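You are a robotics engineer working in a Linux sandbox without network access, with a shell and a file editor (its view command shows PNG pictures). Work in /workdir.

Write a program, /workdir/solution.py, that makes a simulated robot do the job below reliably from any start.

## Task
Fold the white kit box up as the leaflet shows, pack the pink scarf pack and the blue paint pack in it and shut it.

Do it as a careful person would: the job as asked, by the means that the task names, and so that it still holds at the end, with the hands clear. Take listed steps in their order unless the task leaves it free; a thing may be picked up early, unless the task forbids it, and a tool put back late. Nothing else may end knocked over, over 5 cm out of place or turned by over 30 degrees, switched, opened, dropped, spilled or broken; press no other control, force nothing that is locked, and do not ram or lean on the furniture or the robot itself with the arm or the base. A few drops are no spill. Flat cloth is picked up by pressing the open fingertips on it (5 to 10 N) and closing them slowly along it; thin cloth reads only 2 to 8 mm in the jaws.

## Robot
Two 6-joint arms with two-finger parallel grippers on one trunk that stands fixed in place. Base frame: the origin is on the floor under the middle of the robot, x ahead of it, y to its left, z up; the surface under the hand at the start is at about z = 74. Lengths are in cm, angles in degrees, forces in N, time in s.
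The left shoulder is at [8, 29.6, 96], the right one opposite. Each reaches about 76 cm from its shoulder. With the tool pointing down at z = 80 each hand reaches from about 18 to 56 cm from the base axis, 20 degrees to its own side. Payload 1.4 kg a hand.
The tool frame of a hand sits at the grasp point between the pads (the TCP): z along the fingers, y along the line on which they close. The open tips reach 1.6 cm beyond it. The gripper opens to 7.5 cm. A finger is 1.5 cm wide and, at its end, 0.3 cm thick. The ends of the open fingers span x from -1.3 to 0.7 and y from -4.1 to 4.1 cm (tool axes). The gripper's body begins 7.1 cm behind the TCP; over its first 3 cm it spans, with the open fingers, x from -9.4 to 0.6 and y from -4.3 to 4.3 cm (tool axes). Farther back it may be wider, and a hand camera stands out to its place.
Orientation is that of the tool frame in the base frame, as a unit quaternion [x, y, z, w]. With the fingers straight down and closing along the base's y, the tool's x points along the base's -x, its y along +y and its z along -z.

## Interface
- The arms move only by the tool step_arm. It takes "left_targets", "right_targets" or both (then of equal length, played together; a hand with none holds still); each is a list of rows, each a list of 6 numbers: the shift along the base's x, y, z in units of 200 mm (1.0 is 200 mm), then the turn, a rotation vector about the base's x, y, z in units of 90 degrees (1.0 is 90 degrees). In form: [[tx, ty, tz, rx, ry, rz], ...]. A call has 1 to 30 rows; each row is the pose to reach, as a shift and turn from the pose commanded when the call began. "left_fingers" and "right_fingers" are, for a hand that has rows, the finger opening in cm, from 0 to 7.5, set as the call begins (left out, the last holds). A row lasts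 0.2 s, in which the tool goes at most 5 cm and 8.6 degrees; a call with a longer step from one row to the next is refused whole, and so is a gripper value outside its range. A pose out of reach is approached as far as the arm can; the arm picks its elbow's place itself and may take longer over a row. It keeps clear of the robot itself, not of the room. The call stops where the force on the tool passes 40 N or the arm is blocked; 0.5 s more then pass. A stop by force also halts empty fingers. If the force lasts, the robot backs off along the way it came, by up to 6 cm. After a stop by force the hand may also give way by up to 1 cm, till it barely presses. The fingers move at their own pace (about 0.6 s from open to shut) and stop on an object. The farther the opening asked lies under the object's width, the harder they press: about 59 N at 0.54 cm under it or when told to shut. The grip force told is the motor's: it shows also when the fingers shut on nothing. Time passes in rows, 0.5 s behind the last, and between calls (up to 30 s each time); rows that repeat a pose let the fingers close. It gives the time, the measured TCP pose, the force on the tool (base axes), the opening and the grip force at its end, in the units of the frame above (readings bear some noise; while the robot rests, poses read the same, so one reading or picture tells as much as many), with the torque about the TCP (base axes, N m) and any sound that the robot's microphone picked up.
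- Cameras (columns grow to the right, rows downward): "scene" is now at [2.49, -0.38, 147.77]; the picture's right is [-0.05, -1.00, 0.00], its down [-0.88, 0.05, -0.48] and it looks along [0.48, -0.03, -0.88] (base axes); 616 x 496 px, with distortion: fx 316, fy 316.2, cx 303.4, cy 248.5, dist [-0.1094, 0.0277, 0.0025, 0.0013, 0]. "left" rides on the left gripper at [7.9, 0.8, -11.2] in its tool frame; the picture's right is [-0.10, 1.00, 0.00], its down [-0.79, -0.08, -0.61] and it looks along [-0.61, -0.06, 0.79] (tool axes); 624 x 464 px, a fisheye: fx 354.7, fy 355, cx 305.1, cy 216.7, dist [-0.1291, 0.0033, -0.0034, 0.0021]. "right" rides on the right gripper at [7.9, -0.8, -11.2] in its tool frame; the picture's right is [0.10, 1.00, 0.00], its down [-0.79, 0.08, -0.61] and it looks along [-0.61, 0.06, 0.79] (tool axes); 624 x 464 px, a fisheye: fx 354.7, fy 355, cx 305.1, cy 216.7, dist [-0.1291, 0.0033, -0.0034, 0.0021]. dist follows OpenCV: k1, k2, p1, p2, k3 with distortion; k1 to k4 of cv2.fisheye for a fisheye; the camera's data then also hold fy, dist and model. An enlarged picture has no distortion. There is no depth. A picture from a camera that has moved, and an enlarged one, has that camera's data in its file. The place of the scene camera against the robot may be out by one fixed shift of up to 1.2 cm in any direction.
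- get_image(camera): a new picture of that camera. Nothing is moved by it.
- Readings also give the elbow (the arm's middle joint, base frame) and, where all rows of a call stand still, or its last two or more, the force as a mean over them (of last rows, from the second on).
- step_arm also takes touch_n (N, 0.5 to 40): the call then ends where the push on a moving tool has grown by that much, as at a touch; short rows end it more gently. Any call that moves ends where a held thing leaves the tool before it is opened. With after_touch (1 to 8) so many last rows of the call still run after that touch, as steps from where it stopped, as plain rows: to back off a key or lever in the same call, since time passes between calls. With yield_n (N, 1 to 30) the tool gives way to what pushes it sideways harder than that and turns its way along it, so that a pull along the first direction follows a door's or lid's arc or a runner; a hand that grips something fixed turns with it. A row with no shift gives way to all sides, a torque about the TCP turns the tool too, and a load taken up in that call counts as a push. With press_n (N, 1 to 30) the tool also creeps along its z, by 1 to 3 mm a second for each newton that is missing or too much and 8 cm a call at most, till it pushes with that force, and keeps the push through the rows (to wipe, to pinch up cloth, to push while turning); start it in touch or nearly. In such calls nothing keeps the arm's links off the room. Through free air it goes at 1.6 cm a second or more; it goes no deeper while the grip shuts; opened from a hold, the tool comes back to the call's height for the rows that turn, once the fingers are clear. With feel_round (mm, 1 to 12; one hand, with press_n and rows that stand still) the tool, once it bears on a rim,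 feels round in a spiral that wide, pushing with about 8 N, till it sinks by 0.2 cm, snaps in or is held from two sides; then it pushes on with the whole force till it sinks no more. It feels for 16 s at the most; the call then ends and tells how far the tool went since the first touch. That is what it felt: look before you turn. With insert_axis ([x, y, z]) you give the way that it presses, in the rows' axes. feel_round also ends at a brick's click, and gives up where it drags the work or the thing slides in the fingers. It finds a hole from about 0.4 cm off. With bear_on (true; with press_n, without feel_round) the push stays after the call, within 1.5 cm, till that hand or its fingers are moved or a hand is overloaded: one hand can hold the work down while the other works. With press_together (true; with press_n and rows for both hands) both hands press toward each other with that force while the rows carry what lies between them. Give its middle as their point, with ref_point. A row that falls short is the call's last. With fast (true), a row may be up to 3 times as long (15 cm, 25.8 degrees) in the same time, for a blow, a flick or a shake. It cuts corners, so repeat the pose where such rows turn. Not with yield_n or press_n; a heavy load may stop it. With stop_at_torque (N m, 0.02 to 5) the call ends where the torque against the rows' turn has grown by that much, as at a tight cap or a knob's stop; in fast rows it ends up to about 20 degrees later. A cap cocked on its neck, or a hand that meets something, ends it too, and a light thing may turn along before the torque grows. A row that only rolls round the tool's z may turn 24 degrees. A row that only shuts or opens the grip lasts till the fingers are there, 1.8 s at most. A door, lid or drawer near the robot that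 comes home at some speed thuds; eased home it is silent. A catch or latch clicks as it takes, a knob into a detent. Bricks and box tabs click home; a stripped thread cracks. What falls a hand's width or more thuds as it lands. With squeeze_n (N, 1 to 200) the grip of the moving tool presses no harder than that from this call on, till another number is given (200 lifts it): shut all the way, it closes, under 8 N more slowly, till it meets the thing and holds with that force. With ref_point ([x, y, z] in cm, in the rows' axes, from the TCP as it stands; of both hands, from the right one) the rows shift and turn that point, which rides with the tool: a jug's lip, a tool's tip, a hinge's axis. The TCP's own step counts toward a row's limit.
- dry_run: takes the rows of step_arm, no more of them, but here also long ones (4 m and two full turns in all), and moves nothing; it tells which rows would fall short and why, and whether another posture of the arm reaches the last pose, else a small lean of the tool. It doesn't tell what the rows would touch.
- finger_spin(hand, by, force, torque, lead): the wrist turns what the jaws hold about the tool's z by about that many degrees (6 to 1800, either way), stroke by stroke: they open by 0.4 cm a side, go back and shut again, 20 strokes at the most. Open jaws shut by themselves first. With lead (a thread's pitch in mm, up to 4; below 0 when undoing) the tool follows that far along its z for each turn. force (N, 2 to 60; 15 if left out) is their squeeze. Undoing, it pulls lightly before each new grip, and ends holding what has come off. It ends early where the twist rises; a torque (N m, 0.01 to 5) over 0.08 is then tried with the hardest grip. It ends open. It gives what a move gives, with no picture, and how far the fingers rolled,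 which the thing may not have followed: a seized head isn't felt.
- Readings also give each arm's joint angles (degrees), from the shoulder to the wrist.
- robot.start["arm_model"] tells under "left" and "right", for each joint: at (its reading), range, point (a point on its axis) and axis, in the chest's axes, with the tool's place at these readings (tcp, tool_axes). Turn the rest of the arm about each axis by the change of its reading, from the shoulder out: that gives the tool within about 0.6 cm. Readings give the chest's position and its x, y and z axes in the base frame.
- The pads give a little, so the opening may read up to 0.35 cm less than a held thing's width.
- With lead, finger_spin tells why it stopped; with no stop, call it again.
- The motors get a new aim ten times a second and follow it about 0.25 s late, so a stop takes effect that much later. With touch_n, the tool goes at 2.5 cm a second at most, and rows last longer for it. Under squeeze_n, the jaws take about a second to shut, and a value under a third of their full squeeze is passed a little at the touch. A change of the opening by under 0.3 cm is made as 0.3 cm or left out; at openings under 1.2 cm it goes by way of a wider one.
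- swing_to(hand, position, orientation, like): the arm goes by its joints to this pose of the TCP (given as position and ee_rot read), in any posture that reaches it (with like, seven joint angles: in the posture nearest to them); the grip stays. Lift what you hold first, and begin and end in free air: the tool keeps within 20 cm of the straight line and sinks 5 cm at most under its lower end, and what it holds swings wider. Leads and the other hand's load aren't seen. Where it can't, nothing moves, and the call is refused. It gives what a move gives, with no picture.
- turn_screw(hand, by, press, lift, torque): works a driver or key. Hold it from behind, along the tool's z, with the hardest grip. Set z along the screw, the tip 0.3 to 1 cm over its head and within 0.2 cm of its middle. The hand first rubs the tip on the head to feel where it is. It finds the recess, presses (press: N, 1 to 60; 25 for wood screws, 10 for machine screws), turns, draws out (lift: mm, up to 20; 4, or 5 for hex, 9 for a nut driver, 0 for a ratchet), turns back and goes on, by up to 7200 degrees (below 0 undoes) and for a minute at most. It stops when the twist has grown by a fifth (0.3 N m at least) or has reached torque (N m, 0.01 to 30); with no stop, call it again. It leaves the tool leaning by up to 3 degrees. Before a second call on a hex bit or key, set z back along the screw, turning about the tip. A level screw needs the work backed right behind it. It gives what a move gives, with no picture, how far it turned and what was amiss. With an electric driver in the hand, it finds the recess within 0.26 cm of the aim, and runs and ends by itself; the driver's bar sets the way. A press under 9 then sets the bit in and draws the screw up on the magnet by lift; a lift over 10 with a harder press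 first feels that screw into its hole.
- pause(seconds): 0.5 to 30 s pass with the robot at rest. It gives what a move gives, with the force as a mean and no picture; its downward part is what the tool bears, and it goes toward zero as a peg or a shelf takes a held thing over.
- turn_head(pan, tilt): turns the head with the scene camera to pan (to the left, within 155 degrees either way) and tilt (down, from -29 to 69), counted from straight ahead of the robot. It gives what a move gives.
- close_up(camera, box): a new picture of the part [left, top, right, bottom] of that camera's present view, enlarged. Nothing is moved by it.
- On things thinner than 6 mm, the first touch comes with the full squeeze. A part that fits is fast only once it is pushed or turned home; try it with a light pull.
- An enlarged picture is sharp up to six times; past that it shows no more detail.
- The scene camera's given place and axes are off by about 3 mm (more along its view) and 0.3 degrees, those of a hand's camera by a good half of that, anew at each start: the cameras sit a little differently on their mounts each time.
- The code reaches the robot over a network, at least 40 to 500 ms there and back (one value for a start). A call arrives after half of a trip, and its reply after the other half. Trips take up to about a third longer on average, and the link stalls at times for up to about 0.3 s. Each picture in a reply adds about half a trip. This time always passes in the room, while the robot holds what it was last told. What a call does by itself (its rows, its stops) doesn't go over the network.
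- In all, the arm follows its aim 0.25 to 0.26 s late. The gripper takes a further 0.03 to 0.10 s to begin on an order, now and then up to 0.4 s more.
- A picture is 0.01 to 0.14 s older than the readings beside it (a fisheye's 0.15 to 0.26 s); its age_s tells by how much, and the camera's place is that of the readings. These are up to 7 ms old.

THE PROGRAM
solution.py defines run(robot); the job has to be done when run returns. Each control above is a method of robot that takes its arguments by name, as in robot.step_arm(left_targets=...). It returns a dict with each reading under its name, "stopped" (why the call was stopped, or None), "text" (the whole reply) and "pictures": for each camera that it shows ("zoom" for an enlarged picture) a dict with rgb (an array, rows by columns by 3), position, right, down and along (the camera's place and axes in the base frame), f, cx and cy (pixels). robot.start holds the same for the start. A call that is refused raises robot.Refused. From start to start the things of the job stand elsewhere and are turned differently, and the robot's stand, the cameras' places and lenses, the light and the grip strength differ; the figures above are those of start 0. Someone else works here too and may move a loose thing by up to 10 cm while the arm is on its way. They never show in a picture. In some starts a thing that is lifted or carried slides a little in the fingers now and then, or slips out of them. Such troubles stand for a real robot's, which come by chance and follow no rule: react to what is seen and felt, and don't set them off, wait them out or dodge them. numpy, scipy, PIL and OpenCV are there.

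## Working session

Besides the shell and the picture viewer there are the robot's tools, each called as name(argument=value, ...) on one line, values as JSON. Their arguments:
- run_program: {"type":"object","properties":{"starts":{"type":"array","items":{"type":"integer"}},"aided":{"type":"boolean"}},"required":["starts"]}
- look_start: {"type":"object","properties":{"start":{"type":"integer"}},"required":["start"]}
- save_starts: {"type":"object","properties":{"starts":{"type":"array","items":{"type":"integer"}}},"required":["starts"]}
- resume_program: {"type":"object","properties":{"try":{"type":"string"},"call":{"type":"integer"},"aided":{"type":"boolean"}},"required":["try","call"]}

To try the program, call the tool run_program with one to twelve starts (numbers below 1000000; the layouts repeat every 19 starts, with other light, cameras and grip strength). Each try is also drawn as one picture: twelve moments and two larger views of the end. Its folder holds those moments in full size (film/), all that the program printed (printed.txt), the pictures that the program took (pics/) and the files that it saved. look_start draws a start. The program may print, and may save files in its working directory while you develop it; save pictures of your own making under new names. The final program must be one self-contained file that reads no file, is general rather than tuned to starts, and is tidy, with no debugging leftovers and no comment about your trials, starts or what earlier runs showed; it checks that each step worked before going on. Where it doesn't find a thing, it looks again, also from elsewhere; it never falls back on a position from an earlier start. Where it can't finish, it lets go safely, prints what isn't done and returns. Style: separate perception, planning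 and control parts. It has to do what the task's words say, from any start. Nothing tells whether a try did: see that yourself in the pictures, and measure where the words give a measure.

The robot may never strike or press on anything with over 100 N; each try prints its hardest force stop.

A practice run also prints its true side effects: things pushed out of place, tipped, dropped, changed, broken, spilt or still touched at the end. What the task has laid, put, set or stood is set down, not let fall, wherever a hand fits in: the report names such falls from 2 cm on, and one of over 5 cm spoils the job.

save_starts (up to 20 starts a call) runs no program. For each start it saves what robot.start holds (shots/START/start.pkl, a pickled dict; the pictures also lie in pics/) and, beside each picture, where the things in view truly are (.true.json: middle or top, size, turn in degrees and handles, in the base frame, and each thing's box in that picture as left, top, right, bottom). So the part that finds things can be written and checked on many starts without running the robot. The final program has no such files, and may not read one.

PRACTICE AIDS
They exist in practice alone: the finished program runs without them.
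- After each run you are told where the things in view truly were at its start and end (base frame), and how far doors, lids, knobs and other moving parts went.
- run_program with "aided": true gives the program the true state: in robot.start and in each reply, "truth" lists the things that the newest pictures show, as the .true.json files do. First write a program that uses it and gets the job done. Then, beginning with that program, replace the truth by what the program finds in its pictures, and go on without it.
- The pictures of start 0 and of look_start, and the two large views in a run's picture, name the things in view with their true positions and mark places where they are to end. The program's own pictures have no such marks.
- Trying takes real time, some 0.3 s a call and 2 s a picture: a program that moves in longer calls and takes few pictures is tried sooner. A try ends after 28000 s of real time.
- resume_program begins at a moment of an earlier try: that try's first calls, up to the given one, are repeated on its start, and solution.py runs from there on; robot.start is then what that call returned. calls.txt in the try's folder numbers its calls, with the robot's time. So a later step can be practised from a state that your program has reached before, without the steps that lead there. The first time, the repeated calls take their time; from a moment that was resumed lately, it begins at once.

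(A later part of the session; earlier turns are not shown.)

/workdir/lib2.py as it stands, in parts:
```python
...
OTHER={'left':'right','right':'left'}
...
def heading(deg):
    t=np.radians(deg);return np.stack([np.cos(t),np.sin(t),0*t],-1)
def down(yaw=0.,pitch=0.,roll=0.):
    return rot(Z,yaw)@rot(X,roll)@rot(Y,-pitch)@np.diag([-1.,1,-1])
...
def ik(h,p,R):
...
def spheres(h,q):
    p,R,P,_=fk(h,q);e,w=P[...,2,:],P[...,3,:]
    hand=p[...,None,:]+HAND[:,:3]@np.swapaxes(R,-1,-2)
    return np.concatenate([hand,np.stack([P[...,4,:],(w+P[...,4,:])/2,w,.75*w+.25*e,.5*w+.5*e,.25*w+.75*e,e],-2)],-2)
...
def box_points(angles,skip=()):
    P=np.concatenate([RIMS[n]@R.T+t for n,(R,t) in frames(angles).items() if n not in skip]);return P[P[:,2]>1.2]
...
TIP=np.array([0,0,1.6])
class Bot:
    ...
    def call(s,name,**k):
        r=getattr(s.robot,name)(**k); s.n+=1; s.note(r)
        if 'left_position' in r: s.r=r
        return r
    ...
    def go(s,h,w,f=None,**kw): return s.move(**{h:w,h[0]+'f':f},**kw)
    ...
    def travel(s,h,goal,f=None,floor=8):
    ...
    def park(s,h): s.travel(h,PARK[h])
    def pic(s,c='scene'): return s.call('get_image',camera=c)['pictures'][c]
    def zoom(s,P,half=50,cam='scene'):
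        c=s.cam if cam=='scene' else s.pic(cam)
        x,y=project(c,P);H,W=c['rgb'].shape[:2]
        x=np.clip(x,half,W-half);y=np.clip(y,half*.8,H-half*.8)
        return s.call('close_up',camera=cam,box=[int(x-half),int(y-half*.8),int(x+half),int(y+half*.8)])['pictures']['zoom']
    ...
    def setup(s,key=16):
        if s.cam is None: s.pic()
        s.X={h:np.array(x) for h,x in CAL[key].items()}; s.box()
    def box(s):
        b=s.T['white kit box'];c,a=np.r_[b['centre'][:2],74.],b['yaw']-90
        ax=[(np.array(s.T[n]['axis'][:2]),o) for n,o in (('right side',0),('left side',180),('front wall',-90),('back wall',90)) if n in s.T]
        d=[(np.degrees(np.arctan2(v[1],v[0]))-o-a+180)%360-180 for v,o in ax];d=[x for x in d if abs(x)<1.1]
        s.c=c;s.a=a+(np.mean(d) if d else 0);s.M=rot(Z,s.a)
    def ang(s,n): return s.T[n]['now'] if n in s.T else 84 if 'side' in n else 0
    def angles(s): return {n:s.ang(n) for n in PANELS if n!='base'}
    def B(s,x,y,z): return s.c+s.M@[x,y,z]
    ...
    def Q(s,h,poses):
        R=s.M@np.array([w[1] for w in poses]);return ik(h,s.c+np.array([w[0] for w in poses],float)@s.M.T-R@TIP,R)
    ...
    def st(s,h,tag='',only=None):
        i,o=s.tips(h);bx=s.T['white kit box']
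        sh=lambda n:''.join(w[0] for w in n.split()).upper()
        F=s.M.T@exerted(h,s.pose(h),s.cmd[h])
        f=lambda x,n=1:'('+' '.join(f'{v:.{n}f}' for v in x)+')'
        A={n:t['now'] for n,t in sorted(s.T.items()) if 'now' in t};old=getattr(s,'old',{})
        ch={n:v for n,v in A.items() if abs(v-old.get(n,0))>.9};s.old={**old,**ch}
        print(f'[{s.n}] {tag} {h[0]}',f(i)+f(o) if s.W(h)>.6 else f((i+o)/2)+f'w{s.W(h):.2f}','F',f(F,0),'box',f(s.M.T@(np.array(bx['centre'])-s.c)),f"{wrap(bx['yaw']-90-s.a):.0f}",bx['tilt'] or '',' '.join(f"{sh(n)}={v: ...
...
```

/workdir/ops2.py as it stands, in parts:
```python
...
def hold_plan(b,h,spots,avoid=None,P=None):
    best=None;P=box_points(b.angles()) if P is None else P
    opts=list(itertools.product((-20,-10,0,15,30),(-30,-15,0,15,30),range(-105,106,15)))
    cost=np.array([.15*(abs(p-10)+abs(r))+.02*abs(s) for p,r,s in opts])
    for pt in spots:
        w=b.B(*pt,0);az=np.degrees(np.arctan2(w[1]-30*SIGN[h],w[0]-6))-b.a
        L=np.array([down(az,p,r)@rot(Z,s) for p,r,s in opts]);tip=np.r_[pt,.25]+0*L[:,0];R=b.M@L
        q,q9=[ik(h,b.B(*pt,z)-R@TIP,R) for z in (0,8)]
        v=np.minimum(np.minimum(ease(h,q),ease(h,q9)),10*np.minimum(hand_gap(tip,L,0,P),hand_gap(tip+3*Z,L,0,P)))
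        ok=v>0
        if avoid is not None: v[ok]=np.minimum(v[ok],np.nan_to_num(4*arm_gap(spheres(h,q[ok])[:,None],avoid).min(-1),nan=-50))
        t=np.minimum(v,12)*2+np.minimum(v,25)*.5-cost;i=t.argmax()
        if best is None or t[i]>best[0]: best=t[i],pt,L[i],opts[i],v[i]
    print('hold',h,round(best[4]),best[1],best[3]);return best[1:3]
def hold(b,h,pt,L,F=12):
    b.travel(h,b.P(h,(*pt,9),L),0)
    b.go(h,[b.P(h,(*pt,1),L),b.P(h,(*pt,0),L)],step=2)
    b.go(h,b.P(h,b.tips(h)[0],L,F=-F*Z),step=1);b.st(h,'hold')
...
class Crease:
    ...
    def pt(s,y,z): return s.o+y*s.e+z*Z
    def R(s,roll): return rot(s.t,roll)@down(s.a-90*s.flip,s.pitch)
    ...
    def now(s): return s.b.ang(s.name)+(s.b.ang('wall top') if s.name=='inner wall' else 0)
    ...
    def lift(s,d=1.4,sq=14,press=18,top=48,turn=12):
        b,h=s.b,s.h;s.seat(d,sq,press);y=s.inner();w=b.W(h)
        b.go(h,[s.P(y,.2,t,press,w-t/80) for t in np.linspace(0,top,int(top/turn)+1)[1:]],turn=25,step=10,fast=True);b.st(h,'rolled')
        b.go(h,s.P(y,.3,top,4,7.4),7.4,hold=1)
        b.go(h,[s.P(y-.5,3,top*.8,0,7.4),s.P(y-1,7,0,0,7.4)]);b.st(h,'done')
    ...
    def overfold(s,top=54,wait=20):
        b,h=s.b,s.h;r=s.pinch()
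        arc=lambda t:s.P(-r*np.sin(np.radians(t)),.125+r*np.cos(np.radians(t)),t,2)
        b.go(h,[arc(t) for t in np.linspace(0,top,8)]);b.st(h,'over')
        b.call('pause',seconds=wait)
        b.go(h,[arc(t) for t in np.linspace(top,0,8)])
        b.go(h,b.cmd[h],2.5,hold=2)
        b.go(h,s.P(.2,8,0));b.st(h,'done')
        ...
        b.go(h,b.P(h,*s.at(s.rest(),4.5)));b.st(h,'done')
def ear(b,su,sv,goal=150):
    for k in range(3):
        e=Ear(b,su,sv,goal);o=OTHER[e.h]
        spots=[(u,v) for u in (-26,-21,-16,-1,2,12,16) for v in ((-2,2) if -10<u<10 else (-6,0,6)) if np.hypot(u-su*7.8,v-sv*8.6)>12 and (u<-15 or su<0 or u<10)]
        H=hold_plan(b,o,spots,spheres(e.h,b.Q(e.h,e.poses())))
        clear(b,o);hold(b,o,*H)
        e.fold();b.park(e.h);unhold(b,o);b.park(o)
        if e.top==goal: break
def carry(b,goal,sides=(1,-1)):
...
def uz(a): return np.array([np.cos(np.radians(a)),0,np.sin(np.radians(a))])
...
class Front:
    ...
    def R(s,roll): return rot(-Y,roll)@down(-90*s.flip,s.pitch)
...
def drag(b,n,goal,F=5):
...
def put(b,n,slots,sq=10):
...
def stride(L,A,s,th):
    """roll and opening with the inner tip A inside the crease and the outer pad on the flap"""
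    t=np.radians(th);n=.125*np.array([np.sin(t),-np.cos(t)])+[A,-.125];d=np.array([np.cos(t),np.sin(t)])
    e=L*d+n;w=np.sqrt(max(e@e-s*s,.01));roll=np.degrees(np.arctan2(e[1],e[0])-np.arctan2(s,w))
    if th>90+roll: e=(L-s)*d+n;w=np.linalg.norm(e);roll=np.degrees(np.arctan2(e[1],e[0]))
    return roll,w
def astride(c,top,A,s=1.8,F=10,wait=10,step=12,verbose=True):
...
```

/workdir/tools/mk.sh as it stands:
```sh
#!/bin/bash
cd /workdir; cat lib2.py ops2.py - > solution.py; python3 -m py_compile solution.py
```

resume_program(try="040_start16", call=341, aided=true)

```text
start 16: the program ran to its end; ended at 867 s after 35 calls; force stops 0; side effects: none; picture: runs/041_start16/film.png
truly, at the start (base frame, cm): white kit box middle [40.0, -0.3, 74.1], turned 141.0 degrees; pink scarf pack middle [65.1, -1.8, 75.0], turned 87.0 degrees; white kit box inside top [39.9, -0.4, 74.3], turned 141.0 degrees; blue paint pack middle [65.9, 16.3, 74.9], turned -165.0 degrees; white kit box back wall middle [33.3, -8.7, 74.1], turned to -0.0 degrees (shut 90.0, open 0.0); white kit box right front ear middle [38.0, 15.1, 74.1], turned to -0.0 degrees (shut 90.0, open 0.0); white kit box lid middle [26.9, -16.6, 74.1], turned to 0.0 degrees (shut 90.0, open 0.0); white kit box right back ear middle [24.6, -1.6, 74.1], turned to 0.0 degrees (shut 90.0, open 0.0); white kit box right side middle [31.2, 6.7, 74.1], turned to 0.0 degrees (shut 90.0, open 0.0); white kit box left back ear middle [42.0, -15.7, 74.1], turned to 0.0 degrees (shut 90.0, open 0.0); white kit box right lid wing middle [18.7, -10.5, 74.1], turned to 0.0 degrees (shut 90.0, open 0.0); white kit box left lid wing middle [34.6, -23.3, 74.1], turned to 0.0 degrees (shut 90.0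, open 0.0); white kit box front wall middle [46.7, 8.0, 74.1], turned to -0.0 degrees (shut 90.0, open 0.0); white kit box wall top middle [48.5, 10.3, 74.1], turned to -0.0 degrees (shut 90.0, open 0.0); white kit box inner wall middle [50.3, 12.5, 74.1], turned to -0.0 degrees (shut 90.0, open 0.0); white kit box lid flap middle [20.8, -24.2, 74.1], turned to 0.0 degrees (shut 90.0, open 0.0)
truly, at the end (base frame, cm): white kit box middle [48.5, 16.5, 74.1], turned 146.0 degrees; pink scarf pack middle [46.7, 13.9, 75.3], turned 148.0 degrees; white kit box inside top [48.4, 16.4, 74.3], turned 146.0 degrees; blue paint pack middle [50.1, 18.8, 75.2], turned 147.0 degrees; kit box leaflet middle [49.0, -30.0, 87.3], turned -132.0 degrees; white kit box right side middle [41.2, 21.3, 76.7], turned to 89.2 degrees (shut 90.0, open 0.0); white kit box right front ear middle [48.0, 26.2, 76.7], turned to 89.6 degrees (shut 90.0, open 0.0); white kit box wall top middle [52.8, 23.0, 79.2], turned to 90.6 degrees (shut 90.0, open 0.0); white kit box right back ear middle [39.0, 12.9, 76.7], turned to 81.2 degrees (shut 90.0, open 0.0); white kit box inner wall middle [52.6, 22.7, 76.7], turned to 88.6 degrees (shut 90.0, open 0.0); white kit box front wall middle [53.0, 23.3, 76.7], turned to 89.4 degrees (shut 90.0, open 0.0); white kit box lid flap middle [32.8, -7.0, 76.2], turned to 98.4 degrees (shut 90.0, open 0.0); white kit box right lid wing middle [29.8, 3.4, 76.1], turned to 88.2 degrees (shut 90.0, open 0.0); white kit box back wall middle [42.5, 7.6, 74.1], turned to -0.0 degrees (shut 90.0, open 0.0); white kit box left lid wing middle [43.7, -5.9, 76.1], turned to 82.2 degrees (shut 90.0, open 0.0); white kit box left side middle [55.7, 11.7, 76.7],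 turned to 89.2 degrees (shut 90.0, open 0.0)
truly, parts that move: white kit box back wall turns from 90 (shut) to 0 (open) degrees: -0 at the start, -0.3 to 0.9 on the way, -0 at the end; white kit box right front ear turns from 90 (shut) to 0 (open) degrees: -0 at the start, -0 to 89.6 on the way, 89.6 at the end; white kit box lid turns from 90 (shut) to 0 (open) degrees: 0 at the start, -2.1 to 14.4 on the way, 0 at the end; white kit box right back ear turns from 90 (shut) to 0 (open) degrees: 0 at the start, 0 to 81.4 on the way, 81.2 at the end; white kit box right side turns from 90 (shut) to 0 (open) degrees: 0 at the start, 0 to 89.3 on the way, 89.2 at the end; white kit box left back ear turns from 90 (shut) to 0 (open) degrees: 0 at the start, 0 to 67.2 on the way, 67.2 at the end; white kit box right lid wing turns from 90 (shut) to 0 (open) degrees: 0 at the start, 0 to 148.6 on the way, 88.2 at the end; white kit box left lid wing turns from 90 (shut) to 0 (open) degrees: 0 at the start, 0 to 137.9 on the way, 82.2 at the end
[1]  l (6.5 27.9 22.3)(8.6 29.3 22.3) F (0 0 0) box (0.0 0.0 0.1) -0  FW=89 IW=89 LLW=80 LF=77 RBE=81 RFE=90 RLW=88 RS=89 WT=91
lid flap (np.float64(22.331949458287937), 'left', -1, 5, array([-28.56,   0.  ,   0.  ]))
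astride 77.3 19.5750356398058 6.624656213053811
[3] down l (-31.0 0.4 2.6)(-24.1 0.4 0.1) F (-1 0 -8) box (0.0 0.0 0.2) -0  LBE=67 LS=89
[4] 89 l (-30.1 0.4 2.7)(-24.7 0.4 0.2) F (1 0 -9) box (-0.1 -0.1 0.1) -0  LF=80
[5] 100 l (-29.9 0.4 2.7)(-25.3 0.4 0.2) F (2 0 -8) box (-0.1 -0.1 0.1) -0  LF=82
[6] 112 l (-29.0 0.4 2.8)(-25.1 0.4 0.4) F (2 -0 -9) box (-0.1 -0.1 0.1) -0  LF=96
[7] 124 l (-27.6 0.4 2.0)(-24.3 0.4 0.1) F (0 -0 -9) box (-0.1 -0.1 0.1) -0  LF=121
[8] 135 l (-27.3 0.4 1.8)(-24.4 0.4 0.1) F (1 0 -9) box (-0.1 -0.1 0.1) -0  LF=130
[9] 147 l (-27.1 0.4 1.5)(-24.5 0.5 0.1) F (1 0 -10) box (-0.1 -0.1 0.1) -0  LF=138
[10] 158 l (-27.0 0.4 1.1)(-24.6 0.4 0.1) F (1 0 -10) box (0.0 0.0 0.2) -0  LF=150
[11] 170 l (-26.8 0.4 0.6)(-24.7 0.4 0.1) F (1 -0 -10) box (0.0 0.0 0.1) -0  LF=164
[12] held l (-26.8 0.4 0.6)(-24.7 0.4 0.1) F (1 -0 -10) box (0.0 0.0 0.1) -0  
[17] done l (-30.0 0.2 8.2)(-24.0 0.2 6.6) F (1 0 0) box (0.2 0.0 0.2) -0  LF=98
left lid wing (23.5, 'right', -1, 5, array([-22. ,  -8.2,   0. ]))
astride 80.0 23.288315086967543 5.834187161466353
[20] down r (-22.4 -10.2 2.7)(-22.4 -4.1 0.2) F (0 -2 -9) box (0.0 0.0 0.2) -0  
[21] 90 r (-22.2 -8.9 2.6)(-22.2 -4.3 0.3) F (-0 -1 -8) box (0.1 -0.1 0.2) -0  LLW=91
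[22] 101 r (-22.1 -8.4 2.7)(-22.2 -4.3 0.3) F (0 -1 -8) box (0.1 -0.1 0.2) -0  LLW=99
[23] 111 r (-22.1 -7.8 2.5)(-22.2 -4.4 0.3) F (0 -1 -8) box (-0.0 -0.1 0.2) -0  LLW=109
[24] 121 r (-22.1 -7.2 2.2)(-22.1 -4.5 0.3) F (-0 0 -8) box (-0.0 -0.1 0.2) -0  LLW=118
[25] 131 r (-22.1 -6.8 1.9)(-22.1 -4.7 0.3) F (-0 0 -8) box (-0.0 -0.1 0.2) -0  LLW=127
[26] 142 r (-22.1 -6.7 1.7)(-22.1 -4.8 0.3) F (-0 1 -9) box (-0.0 -0.1 0.2) -0  LLW=129
[27] 152 r (-22.1 -6.6 1.4)(-22.1 -4.9 0.3) F (-0 1 -10) box (-0.0 -0.1 0.2) -0  LLW=138
[28] held r (-22.1 -6.6 1.4)(-22.1 -4.9 0.3) F (-0 1 -10) box (-0.0 -0.1 0.2) -0  
[33] done r (-22.1 -10.4 8.3)(-22.2 -4.3 6.8) F (-1 0 1) box (0.2 0.1 0.1) -1  LLW=82
```

```bash
cd /workdir && tail -2 runs/041_start16/calls.txt && python3 - <<'E'
s=open('ops2.py').read()
s=s.replace("w=b.B(*pt,0);az","pt=np.r_[pt,.25][:3];w=b.B(*pt);az").replace("tip=np.r_[pt,.25]+0*L[:,0]","tip=pt+0*L[:,0]").replace("ik(h,b.B(*pt,z)-R@TIP,R) for z in (0,8)","ik(h,b.B(*pt)+z*Z-R@TIP,R) for z in (0,8)")
s=s.replace("b.travel(h,b.P(h,(*pt,9),L),0)","b.travel(h,b.P(h,(*pt[:2],9),L),0)").replace("[b.P(h,(*pt,1),L),b.P(h,(*pt,0),L)]","[b.P(h,pt+.8*Z,L),b.P(h,pt-.25*Z,L)]")
s=s.replace("def ear(b,su,sv,goal=150):","def ear(b,su,sv,goal=150,given=None):").replace("H=hold_plan(b,o,spots,","H=hold_plan(b,o,given or spots,")
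s+='''
def lidpt(be,la,d,dep):
    """point d from the lid hinge and dep inside the lid"""
    a=180-be-la;return np.array([-8.15,0,.125])+5.11*uz(180-be)+d*uz(a)+dep*uz(a-90)
def raise_lid(b,h='right',sv=-1,sq=10,p0=30,top=92):
    b.box();d,dep=11.3,2.9;v=sv*(8.2+dep*np.cos(np.radians(b.ang('left lid wing' if sv<0 else 'right lid wing'))))*Y
    at=np.array([0,0,.7])
    def P(be,la=0,up=0,pitch=None): 
        L=down(0,p0*(1-be/top) if pitch is None else pitch);return b.P(h,lidpt(be,la,d,dep)+v-up*L[:,2],L,at)
    path=[(lidpt(be,0,d,dep)+v,down(0,p0*(1-be/top))) for be in np.linspace(0,top,6)]
    o=OTHER[h];H=hold_plan(b,o,[(3,y,2.05) for y in (-3,0,3)],spheres(h,b.Q(h,path)),np.r_[box_points(b.angles()),box_points({**b.angles(),'back wall':90,'lid':15})])
    hold(b,o,*H,F=8)
    b.travel(h,P(0,0,5),2.5,floor=6.5);b.go(h,P(0),step=2);b.go(h,P(0),0,squeeze_n=sq,hold=6);b.st(h,'pinch')
    for a0,a1 in ((0,30),(30,60),(60,top)):
        b.go(h,[P(be,min(be/2,8)) for be in np.linspace(a0,a1,4)[1:]],step=2);b.st(h,'up')
    b.call('pause',seconds=10)
    pe=0
    b.go(h,[P(be,8*(be-50)/42,pitch=pe) for be in np.linspace(top,50,5)[1:]],step=2);b.st(h,'back')
    b.go(h,b.cmd[h],2,hold=2);b.st(h,'open');b.go(h,P(50,0,6,pe));b.st(h,'off')
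'''
open('ops2.py','w').write(s)
E
tools/mk.sh <<'E'
def exp(b):
    b.setup(16);b.st('left')
    ear(b,-1,-1,150,[(3,y,2.05) for y in (-3,0,3)]+[(-3,y,2.25) for y in (0,3)])
    b.pic();print('MARK',b.n)
    raise_lid(b)
    b.zoom(b.B(-10,0,8),70)
E
```

```text
375 867.3 s step_arm
376 867.3 s close_up
```

resume_program(try="041_start16", call=376, aided=true)

```text
start 16: the program crashed; ended at 904 s after 16 calls; force stops 0; side effects: scarf pack is still touched; kit box right side is still touched; picture: runs/042_start16/film.png
truly, at the start (base frame, cm): white kit box middle [40.0, -0.3, 74.1], turned 141.0 degrees; pink scarf pack middle [65.1, -1.8, 75.0], turned 87.0 degrees; white kit box inside top [39.9, -0.4, 74.3], turned 141.0 degrees; blue paint pack middle [65.9, 16.3, 74.9], turned -165.0 degrees; white kit box back wall middle [33.3, -8.7, 74.1], turned to -0.0 degrees (shut 90.0, open 0.0); white kit box right front ear middle [38.0, 15.1, 74.1], turned to -0.0 degrees (shut 90.0, open 0.0); white kit box lid middle [26.9, -16.6, 74.1], turned to 0.0 degrees (shut 90.0, open 0.0); white kit box right back ear middle [24.6, -1.6, 74.1], turned to 0.0 degrees (shut 90.0, open 0.0); white kit box right side middle [31.2, 6.7, 74.1], turned to 0.0 degrees (shut 90.0, open 0.0); white kit box left back ear middle [42.0, -15.7, 74.1], turned to 0.0 degrees (shut 90.0, open 0.0); white kit box right lid wing middle [18.7, -10.5, 74.1], turned to 0.0 degrees (shut 90.0, open 0.0); white kit box left lid wing middle [34.6, -23.3, 74.1], turned to 0.0 degrees (shut 90.0, open 0.0); white kit box front wall middle [46.7, 8.0, 74.1], turned to -0.0 degrees (shut 90.0, open 0.0); white kit box wall top middle [48.5, 10.3, 74.1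], turned to -0.0 degrees (shut 90.0, open 0.0); white kit box inner wall middle [50.3, 12.5, 74.1], turned to -0.0 degrees (shut 90.0, open 0.0); white kit box lid flap middle [20.8, -24.2, 74.1], turned to 0.0 degrees (shut 90.0, open 0.0)
truly, at the end (base frame, cm): white kit box middle [48.0, 17.0, 74.1], turned 146.0 degrees; pink scarf pack middle [46.2, 14.7, 75.3], turned 147.0 degrees; white kit box inside top [47.9, 16.9, 74.3], turned 146.0 degrees; blue paint pack middle [49.6, 19.3, 75.2], turned 147.0 degrees; white kit box right back ear middle [38.5, 13.4, 76.7], turned to 81.2 degrees (shut 90.0, open 0.0); white kit box right side middle [40.8, 21.9, 76.7], turned to 89.1 degrees (shut 90.0, open 0.0); white kit box back wall middle [42.0, 8.1, 74.2], turned to 0.1 degrees (shut 90.0, open 0.0); white kit box left back ear middle [48.0, 6.2, 76.7], turned to 67.2 degrees (shut 90.0, open 0.0); white kit box inner wall middle [52.1, 23.2, 76.7], turned to 88.7 degrees (shut 90.0, open 0.0); white kit box right front ear middle [47.6, 26.7, 76.7], turned to 89.6 degrees (shut 90.0, open 0.0); white kit box wall top middle [52.3, 23.5, 79.3], turned to 90.5 degrees (shut 90.0, open 0.0); white kit box front wall middle [52.5, 23.8, 76.7], turned to 89.4 degrees (shut 90.0, open 0.0); white kit box left side middle [55.2, 12.2, 76.7], turned to 89.2 degrees (shut 90.0, open 0.0); white kit box left lid wing middle [43.1, -5.4, 76.1], turned to 82.2 degrees (shut 90.0, open 0.0); white kit box left front ear middle [57.1, 20.3, 76.7], turned to 89.6 degrees (shut 90.0, open 0.0); white kit box lid middle [36.3, -0.4, 74.2], turned to -0.1 degrees (shut 90.0, open 0.0)
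truly, parts that move: white kit box back wall turns from 90 (shut) to 0 (open) degrees: -0 at the start, -0.2 to 0.3 on the way, 0.1 at the end; white kit box right front ear turns from 90 (shut) to 0 (open) degrees: -0 at the start, -0 to 89.6 on the way, 89.6 at the end; white kit box lid turns from 90 (shut) to 0 (open) degrees: 0 at the start, -0.3 to 0.1 on the way, -0.1 at the end; white kit box right back ear turns from 90 (shut) to 0 (open) degrees: 0 at the start, 0 to 81.3 on the way, 81.2 at the end; white kit box right side turns from 90 (shut) to 0 (open) degrees: 0 at the start, 0 to 89.7 on the way, 89.1 at the end; white kit box left back ear turns from 90 (shut) to 0 (open) degrees: 0 at the start, 0 to 67.2 on the way, 67.2 at the end; white kit box right lid wing turns from 90 (shut) to 0 (open) degrees: 0 at the start, 0 to 88.3 on the way, 88.2 at the end; white kit box left lid wing turns from 90 (shut) to 0 (open) degrees: 0 at the start, 0 to 137.9 on the way, 82.2 at the end
eft hand out of reach, approached as far as the arm can: row 1 (row 1: the arm would meet the other arm; short by 0.9 cm and 8.0 degrees)
   !! left hand out of reach, approached as far as the arm can: row 1 (row 1: the arm would meet the other arm; short by 1.4 c
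[13] STOP left p [50.9   2.07 85.42] p-cmd [ 3.14 -5.85  1.78] left hand out of reach, approached as far as the arm can: row 1 (row 1: the arm would meet the other arm; short by 1.4 cm and 7.0 degrees)
[13] done l (-11.7 -11.4 10.0)(-9.0 -10.2 9.7) F (0 0 0) box (0.1 0.3 0.3) -0 1 
   !! left hand out of reach, approached as far as the arm can: row 1 (row 1: the arm would meet the other arm; short by 3.5 c
[14] STOP left p [50.9   2.08 85.42] p-cmd [ 22.9  -35.92 -12.58] left hand out of reach, approached as far as the arm can: row 1 (row 1: the arm would meet the other arm; short by 3.5 cm and 2.0 degrees)
   !! right hand out of reach, approached as far as the arm can: row 9 (row 9: the arm would meet the other arm; short by 1.1 
[15] STOP right p [42.79 16.73 78.26] p-cmd [0.06 0.38 0.22] right hand out of reach, approached as far as the arm can: row 9 (row 9: the arm would meet the other arm; short by 1.1 cm and 2.0 degrees)
   !! right hand out of reach, approached as far as the arm can: row 1 (row 1: the arm would meet the other arm; short by 3.0 
[16] STOP right p [42.78 16.74 78.26] p-cmd [-0.01  0.01 -9.  ] right hand out of reach, approached as far as the arm can: row 1 (row 1: the arm would meet the other arm; short by 3.0 cm and 0.0 degrees)
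tight travel right -23.0
Traceback (most recent call last):
  File "solution.py", line 237, in run
    try: exp(b)
         ~~~^^^
  File "solution.py", line 466, in exp
    ear(b,-1,-1,150,[(3,y,2.05) for y in (-3,0,3)]+[(-3,y,2.25) for y in (0,3)])
    ~~~^^^^^^^^^^^^^^^^^^^^^^^^^^^^^^^^^^^^^^^^^^^^^^^^^^^^^^^^^^^^^^^^^^^^^^^^^
  File "solution.py", line 338, in ear
    e.fold();b.park(e.h);unhold(b,o);b.park(o)
                                     ~~~~~~^^^
  File "solution.py", line 188, in park
    def park(s,h): s.travel(h,PARK[h])
                   ~~~~~~~~^^^^^^^^^^^
  File "solution.py", line 186, in travel
    if best[0]<-10: raise RuntimeError('no way')
                    ^^^^^^^^^^^^^^^^^^^^^^^^^^^^
RuntimeError: no way
```

```bash
cd /workdir && cat >> ops2.py <<'E'
def fold2(c,goal):
    for k in range(8):
        th=c.now()
        if th>goal-6: break
        if th<26: c.lift();continue
        s=min(1.5,c.L*np.sin(np.radians(th)));A=max(a for a in np.arange(1.5,c.L+.5,.1) if stride(c.L,a,s,th)[1]<6.9)
        top=max(t for t in np.arange(th,(goal+11)/.67+6,2) if all(stride(c.L,A,s,x)[0]<42 for x in np.arange(th,t+1,2)))
        print('A',A,'top',top);astride(c,top,A,s,wait=10 if top>140 else 2,verbose=False)
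E
tools/mk.sh <<'E'
def exp(b):
    b.setup(16);b.st('left')
    ear(b,-1,-1,150,[(u,v) for u in (2,4) for v in (-2,2,5)]+[(u,v) for u in (-21,-26) for v in (-6,0,6)])
    b.pic();print('MARK',b.n)
    s=put(b,'blue paint pack',[(3,0,90),(-3,0,90)])
    drag(b,'pink scarf pack',(52,12))
    put(b,'pink scarf pack',[(-s[0],-s[1],s[2])])
    carry(b,(49,15,55));b.park('left');b.park('right');b.pic();b.box();print('MARK',b.n)
    for n,g in (('lid flap',102),('right lid wing',91),('left lid wing',91)):
        c=Crease(b,n);fold2(c,g);b.park(c.h)
    b.pic();print('MARK',b.n)
E
```

```text
(no output)
```

resume_program(try="036_start16", call=234, aided=true)

```text
start 16: the program crashed; ended at 885 s after 199 calls; force stops 0; side effects: kit box lid is still touched; kit box right dust is still touched; picture: runs/043_start16/film.png
truly, at the start (base frame, cm): white kit box middle [40.0, -0.3, 74.1], turned 141.0 degrees; pink scarf pack middle [65.1, -1.8, 75.0], turned 87.0 degrees; white kit box inside top [39.9, -0.4, 74.3], turned 141.0 degrees; blue paint pack middle [65.9, 16.3, 74.9], turned -165.0 degrees; white kit box back wall middle [33.3, -8.7, 74.1], turned to -0.0 degrees (shut 90.0, open 0.0); white kit box right front ear middle [38.0, 15.1, 74.1], turned to -0.0 degrees (shut 90.0, open 0.0); white kit box lid middle [26.9, -16.6, 74.1], turned to 0.0 degrees (shut 90.0, open 0.0); white kit box right back ear middle [24.6, -1.6, 74.1], turned to 0.0 degrees (shut 90.0, open 0.0); white kit box right side middle [31.2, 6.7, 74.1], turned to 0.0 degrees (shut 90.0, open 0.0); white kit box left back ear middle [42.0, -15.7, 74.1], turned to 0.0 degrees (shut 90.0, open 0.0); white kit box right lid wing middle [18.7,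 -10.5, 74.1], turned to 0.0 degrees (shut 90.0, open 0.0); white kit box left lid wing middle [34.6, -23.3, 74.1], turned to 0.0 degrees (shut 90.0, open 0.0); white kit box front wall middle [46.7, 8.0, 74.1], turned to -0.0 degrees (shut 90.0, open 0.0); white kit box wall top middle [48.5, 10.3, 74.1], turned to -0.0 degrees (shut 90.0, open 0.0); white kit box inner wall middle [50.3, 12.5, 74.1], turned to -0.0 degrees (shut 90.0, open 0.0); white kit box lid flap middle [20.8, -24.2, 74.1], turned to 0.0 degrees (shut 90.0, open 0.0)
truly, at the end (base frame, cm): white kit box middle [57.7, 26.0, 74.2], turned 153.0 degrees; pink scarf pack middle [56.0, 22.9, 75.3], turned 153.0 degrees; white kit box inside top [57.7, 25.9, 74.3], turned 153.0 degrees; blue paint pack middle [58.9, 27.7, 75.2], turned 156.0 degrees; white kit box right lid wing middle [39.7, 11.3, 75.7], turned to 52.6 degrees (shut 90.0, open 0.0); white kit box lid middle [48.3, 7.4, 74.1], turned to 0.0 degrees (shut 90.0, open 0.0); white kit box lid flap middle [44.0, -1.1, 75.2], turned to 30.9 degrees (shut 90.0, open 0.0); white kit box right back ear middle [48.8, 21.3, 76.7], turned to 80.9 degrees (shut 90.0, open 0.0); white kit box back wall middle [52.9, 16.5, 74.2], turned to -0.0 degrees (shut 90.0, open 0.0); white kit box left lid wing middle [57.2, 2.5, 74.2], turned to 0.6 degrees (shut 90.0, open 0.0); white kit box left back ear middle [59.2, 16.0, 76.7], turned to 81.2 degrees (shut 90.0, open 0.0); white kit box right side middle [50.0, 29.9, 76.7], turned to 89.7 degrees (shut 90.0, open 0.0); white kit box left side middle [65.5, 22.1, 76.7], turned to 89.7 degrees (shut 90.0, open 0.0); white kit box right front ear middle [56.2, 35.6, 76.7], turned to 89.6 degrees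 (shut 90.0, open 0.0); white kit box inner wall middle [61.1, 32.7, 76.7], turned to 85.0 degrees (shut 90.0, open 0.0); white kit box wall top middle [61.3, 33.0, 79.2], turned to 94.1 degrees (shut 90.0, open 0.0)
truly, parts that move: white kit box back wall turns from 90 (shut) to 0 (open) degrees: -0 at the start, -2 to -0 on the way, -0 at the end; white kit box right front ear turns from 90 (shut) to 0 (open) degrees: -0 at the start, -0 to 89.6 on the way, 89.6 at the end; white kit box lid turns from 90 (shut) to 0 (open) degrees: 0 at the start, -1 to 0.3 on the way, 0 at the end; white kit box right back ear turns from 90 (shut) to 0 (open) degrees: 0 at the start, 0 to 81.4 on the way, 80.9 at the end; white kit box right side turns from 90 (shut) to 0 (open) degrees: 0 at the start, 0 to 89.9 on the way, 89.7 at the end; white kit box left back ear turns from 90 (shut) to 0 (open) degrees: 0 at the start, 0 to 94.7 on the way, 81.2 at the end; white kit box right lid wing turns from 90 (shut) to 0 (open) degrees: 0 at the start, 0 to 59.2 on the way, 52.6 at the end; white kit box left lid wing turns from 90 (shut) to 0 (open) degrees: 0 at the start, 0 to 0.6 on the way, 0.6 at the end
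 
[169] rolled r (-23.1 6.0 -0.2)(-22.9 9.1 3.2) F (3 2 -15) box (-0.1 0.1 0.2) -0  RLW=18
[171] done r (-22.3 5.2 6.8)(-22.2 12.5 6.9) F (1 -0 0) box (0.2 0.1 0.1) 1  
[174] seat r (-23.2 6.4 0.1)(-23.2 12.3 -0.0) F (2 1 -19) box (0.0 0.0 0.2) 0  
[175] rolled r (-23.2 6.9 -0.0)(-23.0 9.5 2.9) F (3 1 -16) box (0.2 -0.2 0.2) 2  RLW=59
[177] done r (-22.5 5.1 6.7)(-22.4 12.5 6.8) F (1 -0 0) box (0.3 -0.3 0.1) 2  RLW=35
A 3.2000000000000015 top 107.2
astride 35.2 5.7200919378145905 6.86322547991611
[179] down r (-23.0 5.0 0.3)(-22.9 12.3 1.1) F (3 2 -11) box (0.0 0.0 0.2) -0  
[187] held r (-23.1 5.9 0.0)(-22.9 8.8 2.8) F (4 -1 -9) box (0.3 -0.4 0.2) 3  
[192] done r (-22.4 4.7 6.7)(-22.3 11.8 8.0) F (1 -0 -0) box (0.5 -0.5 0.1) 4  
A 3.2000000000000015 top 107.2
astride 35.2 5.7200919378145905 6.86322547991611
[194] down r (-23.0 5.3 0.2)(-22.8 12.4 1.1) F (2 1 -11) box (0.0 0.0 0.2) 1  
Traceback (most recent call last):
  File "solution.py", line 237, in run
    try: exp(b)
         ~~~^^^
  File "solution.py", line 481, in exp
    c=Crease(b,n);fold2(c,g);b.park(c.h)
                  ~~~~~^^^^^
  File "solution.py", line 471, in fold2
    print('A',A,'top',top);astride(c,top,A,s,wait=10 if top>140 else 2,verbose=False)
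                           ~~~~~~~^^^^^^^^^^^^^^^^^^^^^^^^^^^^^^^^^^^^^^^^^^^^^^^^^^^
  File "solution.py", line 439, in astride
    roll,w=stride(c.L,A,s,t);b.go(h,c.P(-A,.25,roll,F,w),w-.1,squeeze_n=25)
                                    ~~~^^^^^^^^^^^^^^^^^
  File "solution.py", line 275, in P
    return s.b.P(s.h,s.pt(y,z),s.R(roll),(0,-s.flip*w/2,1.6),-F*Z,(0,0,1.6) if mid else None)
           ~~~~~^^^^^^^^^^^^^^^^^^^^^^^^^^^^^^^^^^^^^^^^^^^^^^^^^^^^^^^^^^^^^^^^^^^^^^^^^^^^^
  File "solution.py", line 220, in P
    return s.aim(h,s.B(*pt)-R@at,R,None if F is None else s.M@F,at if fat is None else np.array(fat,float))
           ~~~~~^^^^^^^^^^^^^^^^^^^^^^^^^^^^^^^^^^^^^^^^^^^^^^^^^^^^^^^^^^^^^^^^^^^^^^^^^^^^^^^^^^^^^^^^^^^
  File "solution.py", line 213, in aim
    if np.isnan(q).any(): raise RuntimeError(f'unreachable {h} {p} {R}')
                          ^^^^^^^^^^^^^^^^^^^^^^^^^^^^^^^^^^^^^^^^^^^^^^
RuntimeError: unreachable right [41.48  9.06 76.86] [[-0.63 -0.7  -0.34]
 [-0.73  0.38  0.57]
 [-0.27  0.61 -0.75]]
```

```bash
cd /workdir && cut -c1-150 runs/043_start16/printed.txt | head -90
```

```text
[1]  l (30.8 29.6 22.2)w0.00 F (0 0 0) box (0.0 0.0 0.2) -0  LBE=67 LS=89 RBE=81 RFE=90 RS=89 WT=91
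left back ear ('right', 1, -15, 20, 150) 19.0
hold left 0 [2.   2.   0.25] (15, 0, -105)
[5] hold l (2.1 2.1 0.7)w0.00 F (-1 1 -9) box (0.1 -0.1 0.2) -0 1 BW=-1 FW=89 IW=88
tight travel right -8.2
[9] pinch r (-7.6 -5.1 2.7)w0.26 F (-1 -1 -0) box (0.2 0.3 0.3) -1 1 LBE=84
   !! right hand out of reach, approached as far as the arm can: row 3 (row 3: the arm would meet the other arm; short by 0.2 
[10] STOP right p [ 30.94 -12.84  77.94] p-cmd [-3.41 -0.63 -0.1 ] right hand out of reach, approached as far as the arm can: row 3 (row 3: the arm wo
[10] over r (-7.2 -4.9 2.5)w0.23 F (0 0 0) box (0.2 0.4 0.2) -2 1 LBE=95
   !! right hand out of reach, approached as far as the arm can: row 1 (row 1: the arm would meet the other arm; short by 0.5 
[12] STOP right p [ 30.98 -12.87  77.93] p-cmd [ 0.08  0.61 -0.05] right hand out of reach, approached as far as the arm can: row 1 (row 1: the arm wo
[14] done r (-6.3 -5.8 5.8)(-9.3 -5.6 5.8) F (-2 6 8) box (0.3 0.5 0.2) -2  BW=-0 LBE=83
MARK 20
blue paint pack [65.9, 16.3, 74.9] -165.0 0
put 15.598017536523209 left 35 0 (3, 0, 90)
grip 3.87 12.9
blue paint pack [65.6, 16.4, 80.7] -165.0 1
[25] over l (1.0 0.4 7.2)(4.9 0.3 7.2) F (0 0 1) box (0.0 0.0 0.1) 0  IW=85 WT=94
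[26] down l (0.9 -0.0 1.8)(4.8 -0.0 1.8) F (0 -3 -6) box (0.0 0.0 0.1) 0  
blue paint pack [34.0, -1.5, 75.2] 138.0 0
blue paint pack [34.0, -1.5, 75.2] 138.0 0
[ 3.03 -0.22  1.2 ]
pink scarf pack [65.1, -1.8, 75.0] 87.0 0
drag 5.0405897848673575 left 40 4
[33] press l (26.2 -20.2 1.6)w0.00 F (1 -0 -5) box (0.1 -0.1 0.1) 0  
[34] dragged l (24.9 -4.1 2.0)w0.00 F (0 2 -5) box (0.1 -0.1 0.1) 0  
pink scarf pack [51.6, 8.1, 75.0] 90.0 0
pink scarf pack [51.6, 8.1, 75.0] 90.0 0
put 13.753465285835887 left 5 0 (-3, 0, 90)
grip 4.68 11.2
pink scarf pack [51.1, 8.3, 81.2] 90.0 1
[42] over l (-5.3 0.2 7.0)(-0.6 0.2 7.0) F (0 -0 1) box (0.0 0.0 0.1) 0  
[43] down l (-5.5 0.1 1.0)(-0.8 0.0 1.0) F (0 0 -1) box (0.0 0.0 0.1) 0  
pink scarf pack [29.8, -5.7, 75.4] 138.0 0
pink scarf pack [29.8, -5.7, 75.3] 138.0 0
[-2.97  0.15  1.3 ]
carry 24.2 left [4.   8.65 2.72]
carried [48.4 15.1 74. ] 54.39546601956689
MARK 56
lid flap (23.5, 'left', -1, 5, array([-28.56,   0.  ,   0.  ]))
[59] seat l (-33.1 0.7 -0.1)(-27.0 0.7 0.1) F (0 -0 -18) box (-0.1 -0.1 0.2) 1  
[60] rolled l (-28.8 0.7 1.6)(-27.1 0.7 0.0) F (-2 -0 -14) box (-0.2 -0.0 0.2) 1  LF=9
[62] done l (-33.4 0.1 7.3)(-26.1 0.1 7.2) F (0 0 -1) box (-0.2 -0.0 0.1) 1  
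[65] seat l (-33.0 0.6 -0.2)(-27.0 0.6 0.0) F (0 -0 -18) box (-0.1 0.0 0.2) 0  
[66] rolled l (-30.4 0.6 3.2)(-27.4 0.6 0.0) F (0 0 -15) box (0.4 -0.1 0.2) 0  LF=60
[68] done l (-33.5 0.2 7.2)(-26.2 0.2 7.2) F (0 0 -1) box (0.8 -0.1 0.1) 0  LF=31
A 3.1000000000000014 top 105.1
astride 31.1 3.5599001246373043 6.84153965757554
[70] down l (-33.0 0.4 0.6)(-25.7 0.4 0.1) F (-1 -0 -9) box (0.0 0.0 0.1) 0  
[78] held l (-29.5 0.3 2.8)(-26.6 0.3 0.1) F (3 1 -7) box (1.9 -0.0 0.1) 0  LF=55
[83] done l (-32.6 0.2 8.0)(-25.6 0.1 6.9) F (0 0 0) box (2.1 -0.1 0.1) 0  LF=31
A 3.1000000000000014 top 105.1
astride 31.1 3.5599001246373043 6.84153965757554
[85] down l (-33.1 0.4 0.6)(-25.7 0.4 0.1) F (-1 -0 -10) box (0.0 0.0 0.1) 0  
[93] held l (-29.4 0.3 2.8)(-26.5 0.3 0.1) F (3 1 -7) box (1.9 -0.1 0.1) 0  LBE=82 LF=52
[98] done l (-32.6 0.3 8.0)(-25.5 0.2 6.8) F (0 0 0) box (2.2 -0.0 0.1) 0  LF=31
A 3.1000000000000014 top 105.1
astride 31.1 3.5599001246373043 6.84153965757554
[100] down l (-33.0 0.5 0.6)(-25.8 0.5 0.1) F (-1 0 -10) box (0.0 0.0 0.1) 0  
[108] held l (-29.6 0.4 2.8)(-26.7 0.4 0.1) F (3 1 -7) box (1.8 -0.1 0.1) 0  LF=49
[113] done l (-32.6 0.3 8.0)(-25.5 0.3 6.8) F (0 0 0) box (2.3 -0.1 0.1) 0  LF=31
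A 3.1000000000000014 top 105.1
astride 31.1 3.5599001246373043 6.84153965757554
[115] down l (-33.1 0.6 0.6)(-25.9 0.6 0.1) F (-1 0 -9) box (0.0 0.0 0.2) 0  
[123] held l (-29.6 0.5 2.8)(-26.7 0.4 0.0) F (3 1 -7) box (1.6 -0.1 0.2) 0  LF=54
[128] done l (-32.6 0.4 8.0)(-25.5 0.4 6.8) F (1 1 -0) box (2.0 -0.1 0.1) 0  LF=31
A 3.1000000000000014 top 105.1
astride 31.1 3.5599001246373043 6.84153965757554
[130] down l (-33.1 0.6 0.6)(-25.9 0.6 0.1) F (-1 -0 -9) box (0.0 0.0 0.1) 0  
[138] held l (-29.7 0.5 2.8)(-26.7 0.5 0.0) F (3 1 -7) box (1.5 -0.0 0.1) 0  LF=51
[143] done l (-32.6 0.3 8.0)(-25.5 0.3 6.8) F (0 0 0) box (1.9 -0.1 0.1) 0  LF=31
A 3.1000000000000014 top 105.20000000000013
astride 31.2 3.614786067500113 6.839802299066286
[145] down l (-33.1 0.6 0.6)(-26.0 0.6 0.0) F (-1 0 -9) box (0.0 0.0 0.1) 0  
[153] held l (-29.6 0.5 2.7)(-26.7 0.5 -0.0) F (3 1 -7) box (1.7 -0.0 0.1) 0  LF=51
[158] done l (-32.6 0.2 8.2)(-25.6 0.2 6.9) F (0 0 -0) box (2.0 -0.1 0.1) 0  LF=31
right lid wing (19.0, 'right', 1, 20, array([-22. ,   8.2,   0. ]))
[162] seat r (-23.2 6.7 0.1)(-23.1 12.6 -0.1) F (2 1 -19) box (0.0 0.0 0.2) -0  
[163] rolled r (-23.2 6.4 -0.2)(-23.0 9.0 2.6) F (3 2 -16) box (0.0 0.1 0.2) -0  RLW=8
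[165] done r (-22.3 5.3 6.8)(-22.2 12.8 6.9) F (1 -0 0) box (0.1 0.1 0.1) -0  
[168] seat r (-23.2 6.3 0.1)(-23.1 12.4 -0.0) F (2 1 -19) box (-0.1 0.1 0.2) -0  
[169] rolled r (-23.1 6.0 -0.2)(-22.9 9.1 3.2) F (3 2 -15) box (-0.1 0.1 0.2) -0  RLW=18
[171] done r (-22.3 5.2 6.8)(-22.2 12.5 6.9) F (1 -0 0) box (0.2 0.1 0.1) 1  
[174] seat r (-23.2 6.4 0.1)(-23.2 12.3 -0.0) F (2 1 -19) box (0.0 0.0 0.2) 0  
[175] rolled r (-23.2 6.9 -0.0)(-23.0 9.5 2.9) F (3 1 -16) box (0.2 -0.2 0.2) 2  RLW=59
[177] done r (-22.5 5.1 6.7)(-22.4 12.5 6.8) F (1 -0 0) box (0.3 -0.3 0.1) 2  RLW=35
A 3.2000000000000015 top 107.2
astride 35.2 5.7200919378145905 6.86322547991611
[179] down r (-23.0 5.0 0.3)(-22.9 12.3 1.1) F (3 2 -11) box (0.0 0.0 0.2) -0  
[187] held r (-23.1 5.9 0.0)(-22.9 8.8 2.8) F (4 -1 -9) box (0.3 -0.4 0.2) 3  
```

```bash
cd /workdir && sed -n 286,294p runs/043_start16/calls.txt && cat >> ops2.py <<'E'
def stride(L,A,r,th):
    def vec(r,th): t=np.radians(th);return r*np.array([np.cos(t),np.sin(t)])+.125*np.array([np.sin(t),-np.cos(t)])+[A,-.125]
    tip=vec(r,max(th,122));roll=np.degrees(np.arctan2(tip[1],tip[0]))
    if th>=122: return roll,np.linalg.norm(tip)
    roll=np.interp(th,(72,122),(8,roll));return roll,vec(L,th)@heading(roll)[:2]
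def fold2(c,goal):
    for k in range(8):
        th=c.now()
        if th>goal-6: break
        if th<26: c.lift()
        elif th<60: c.overfold(32,3)
        else: astride(c,(goal+11)/.67+3,4.4,2.5,verbose=False)
E
tools/mk.sh <<'E'
def exp(b):
    b.setup(16);b.st('left')
    for n,g in (('lid flap',102),('right lid wing',91),('left lid wing',91)):
        c=Crease(b,n);fold2(c,g);b.park(c.h)
    b.pic();print('MARK',b.n)
    raise_lid(b)
    b.zoom(b.B(-10,0,8),70)
E
```

```text
286 676.9 s step_arm
287 677.8 s step_arm
288 680.8 s step_arm
289 681.8 s step_arm
290 681.9 s get_image
291 686.3 s step_arm
292 688.4 s step_arm
293 690.6 s step_arm
294 693.0 s step_arm
```

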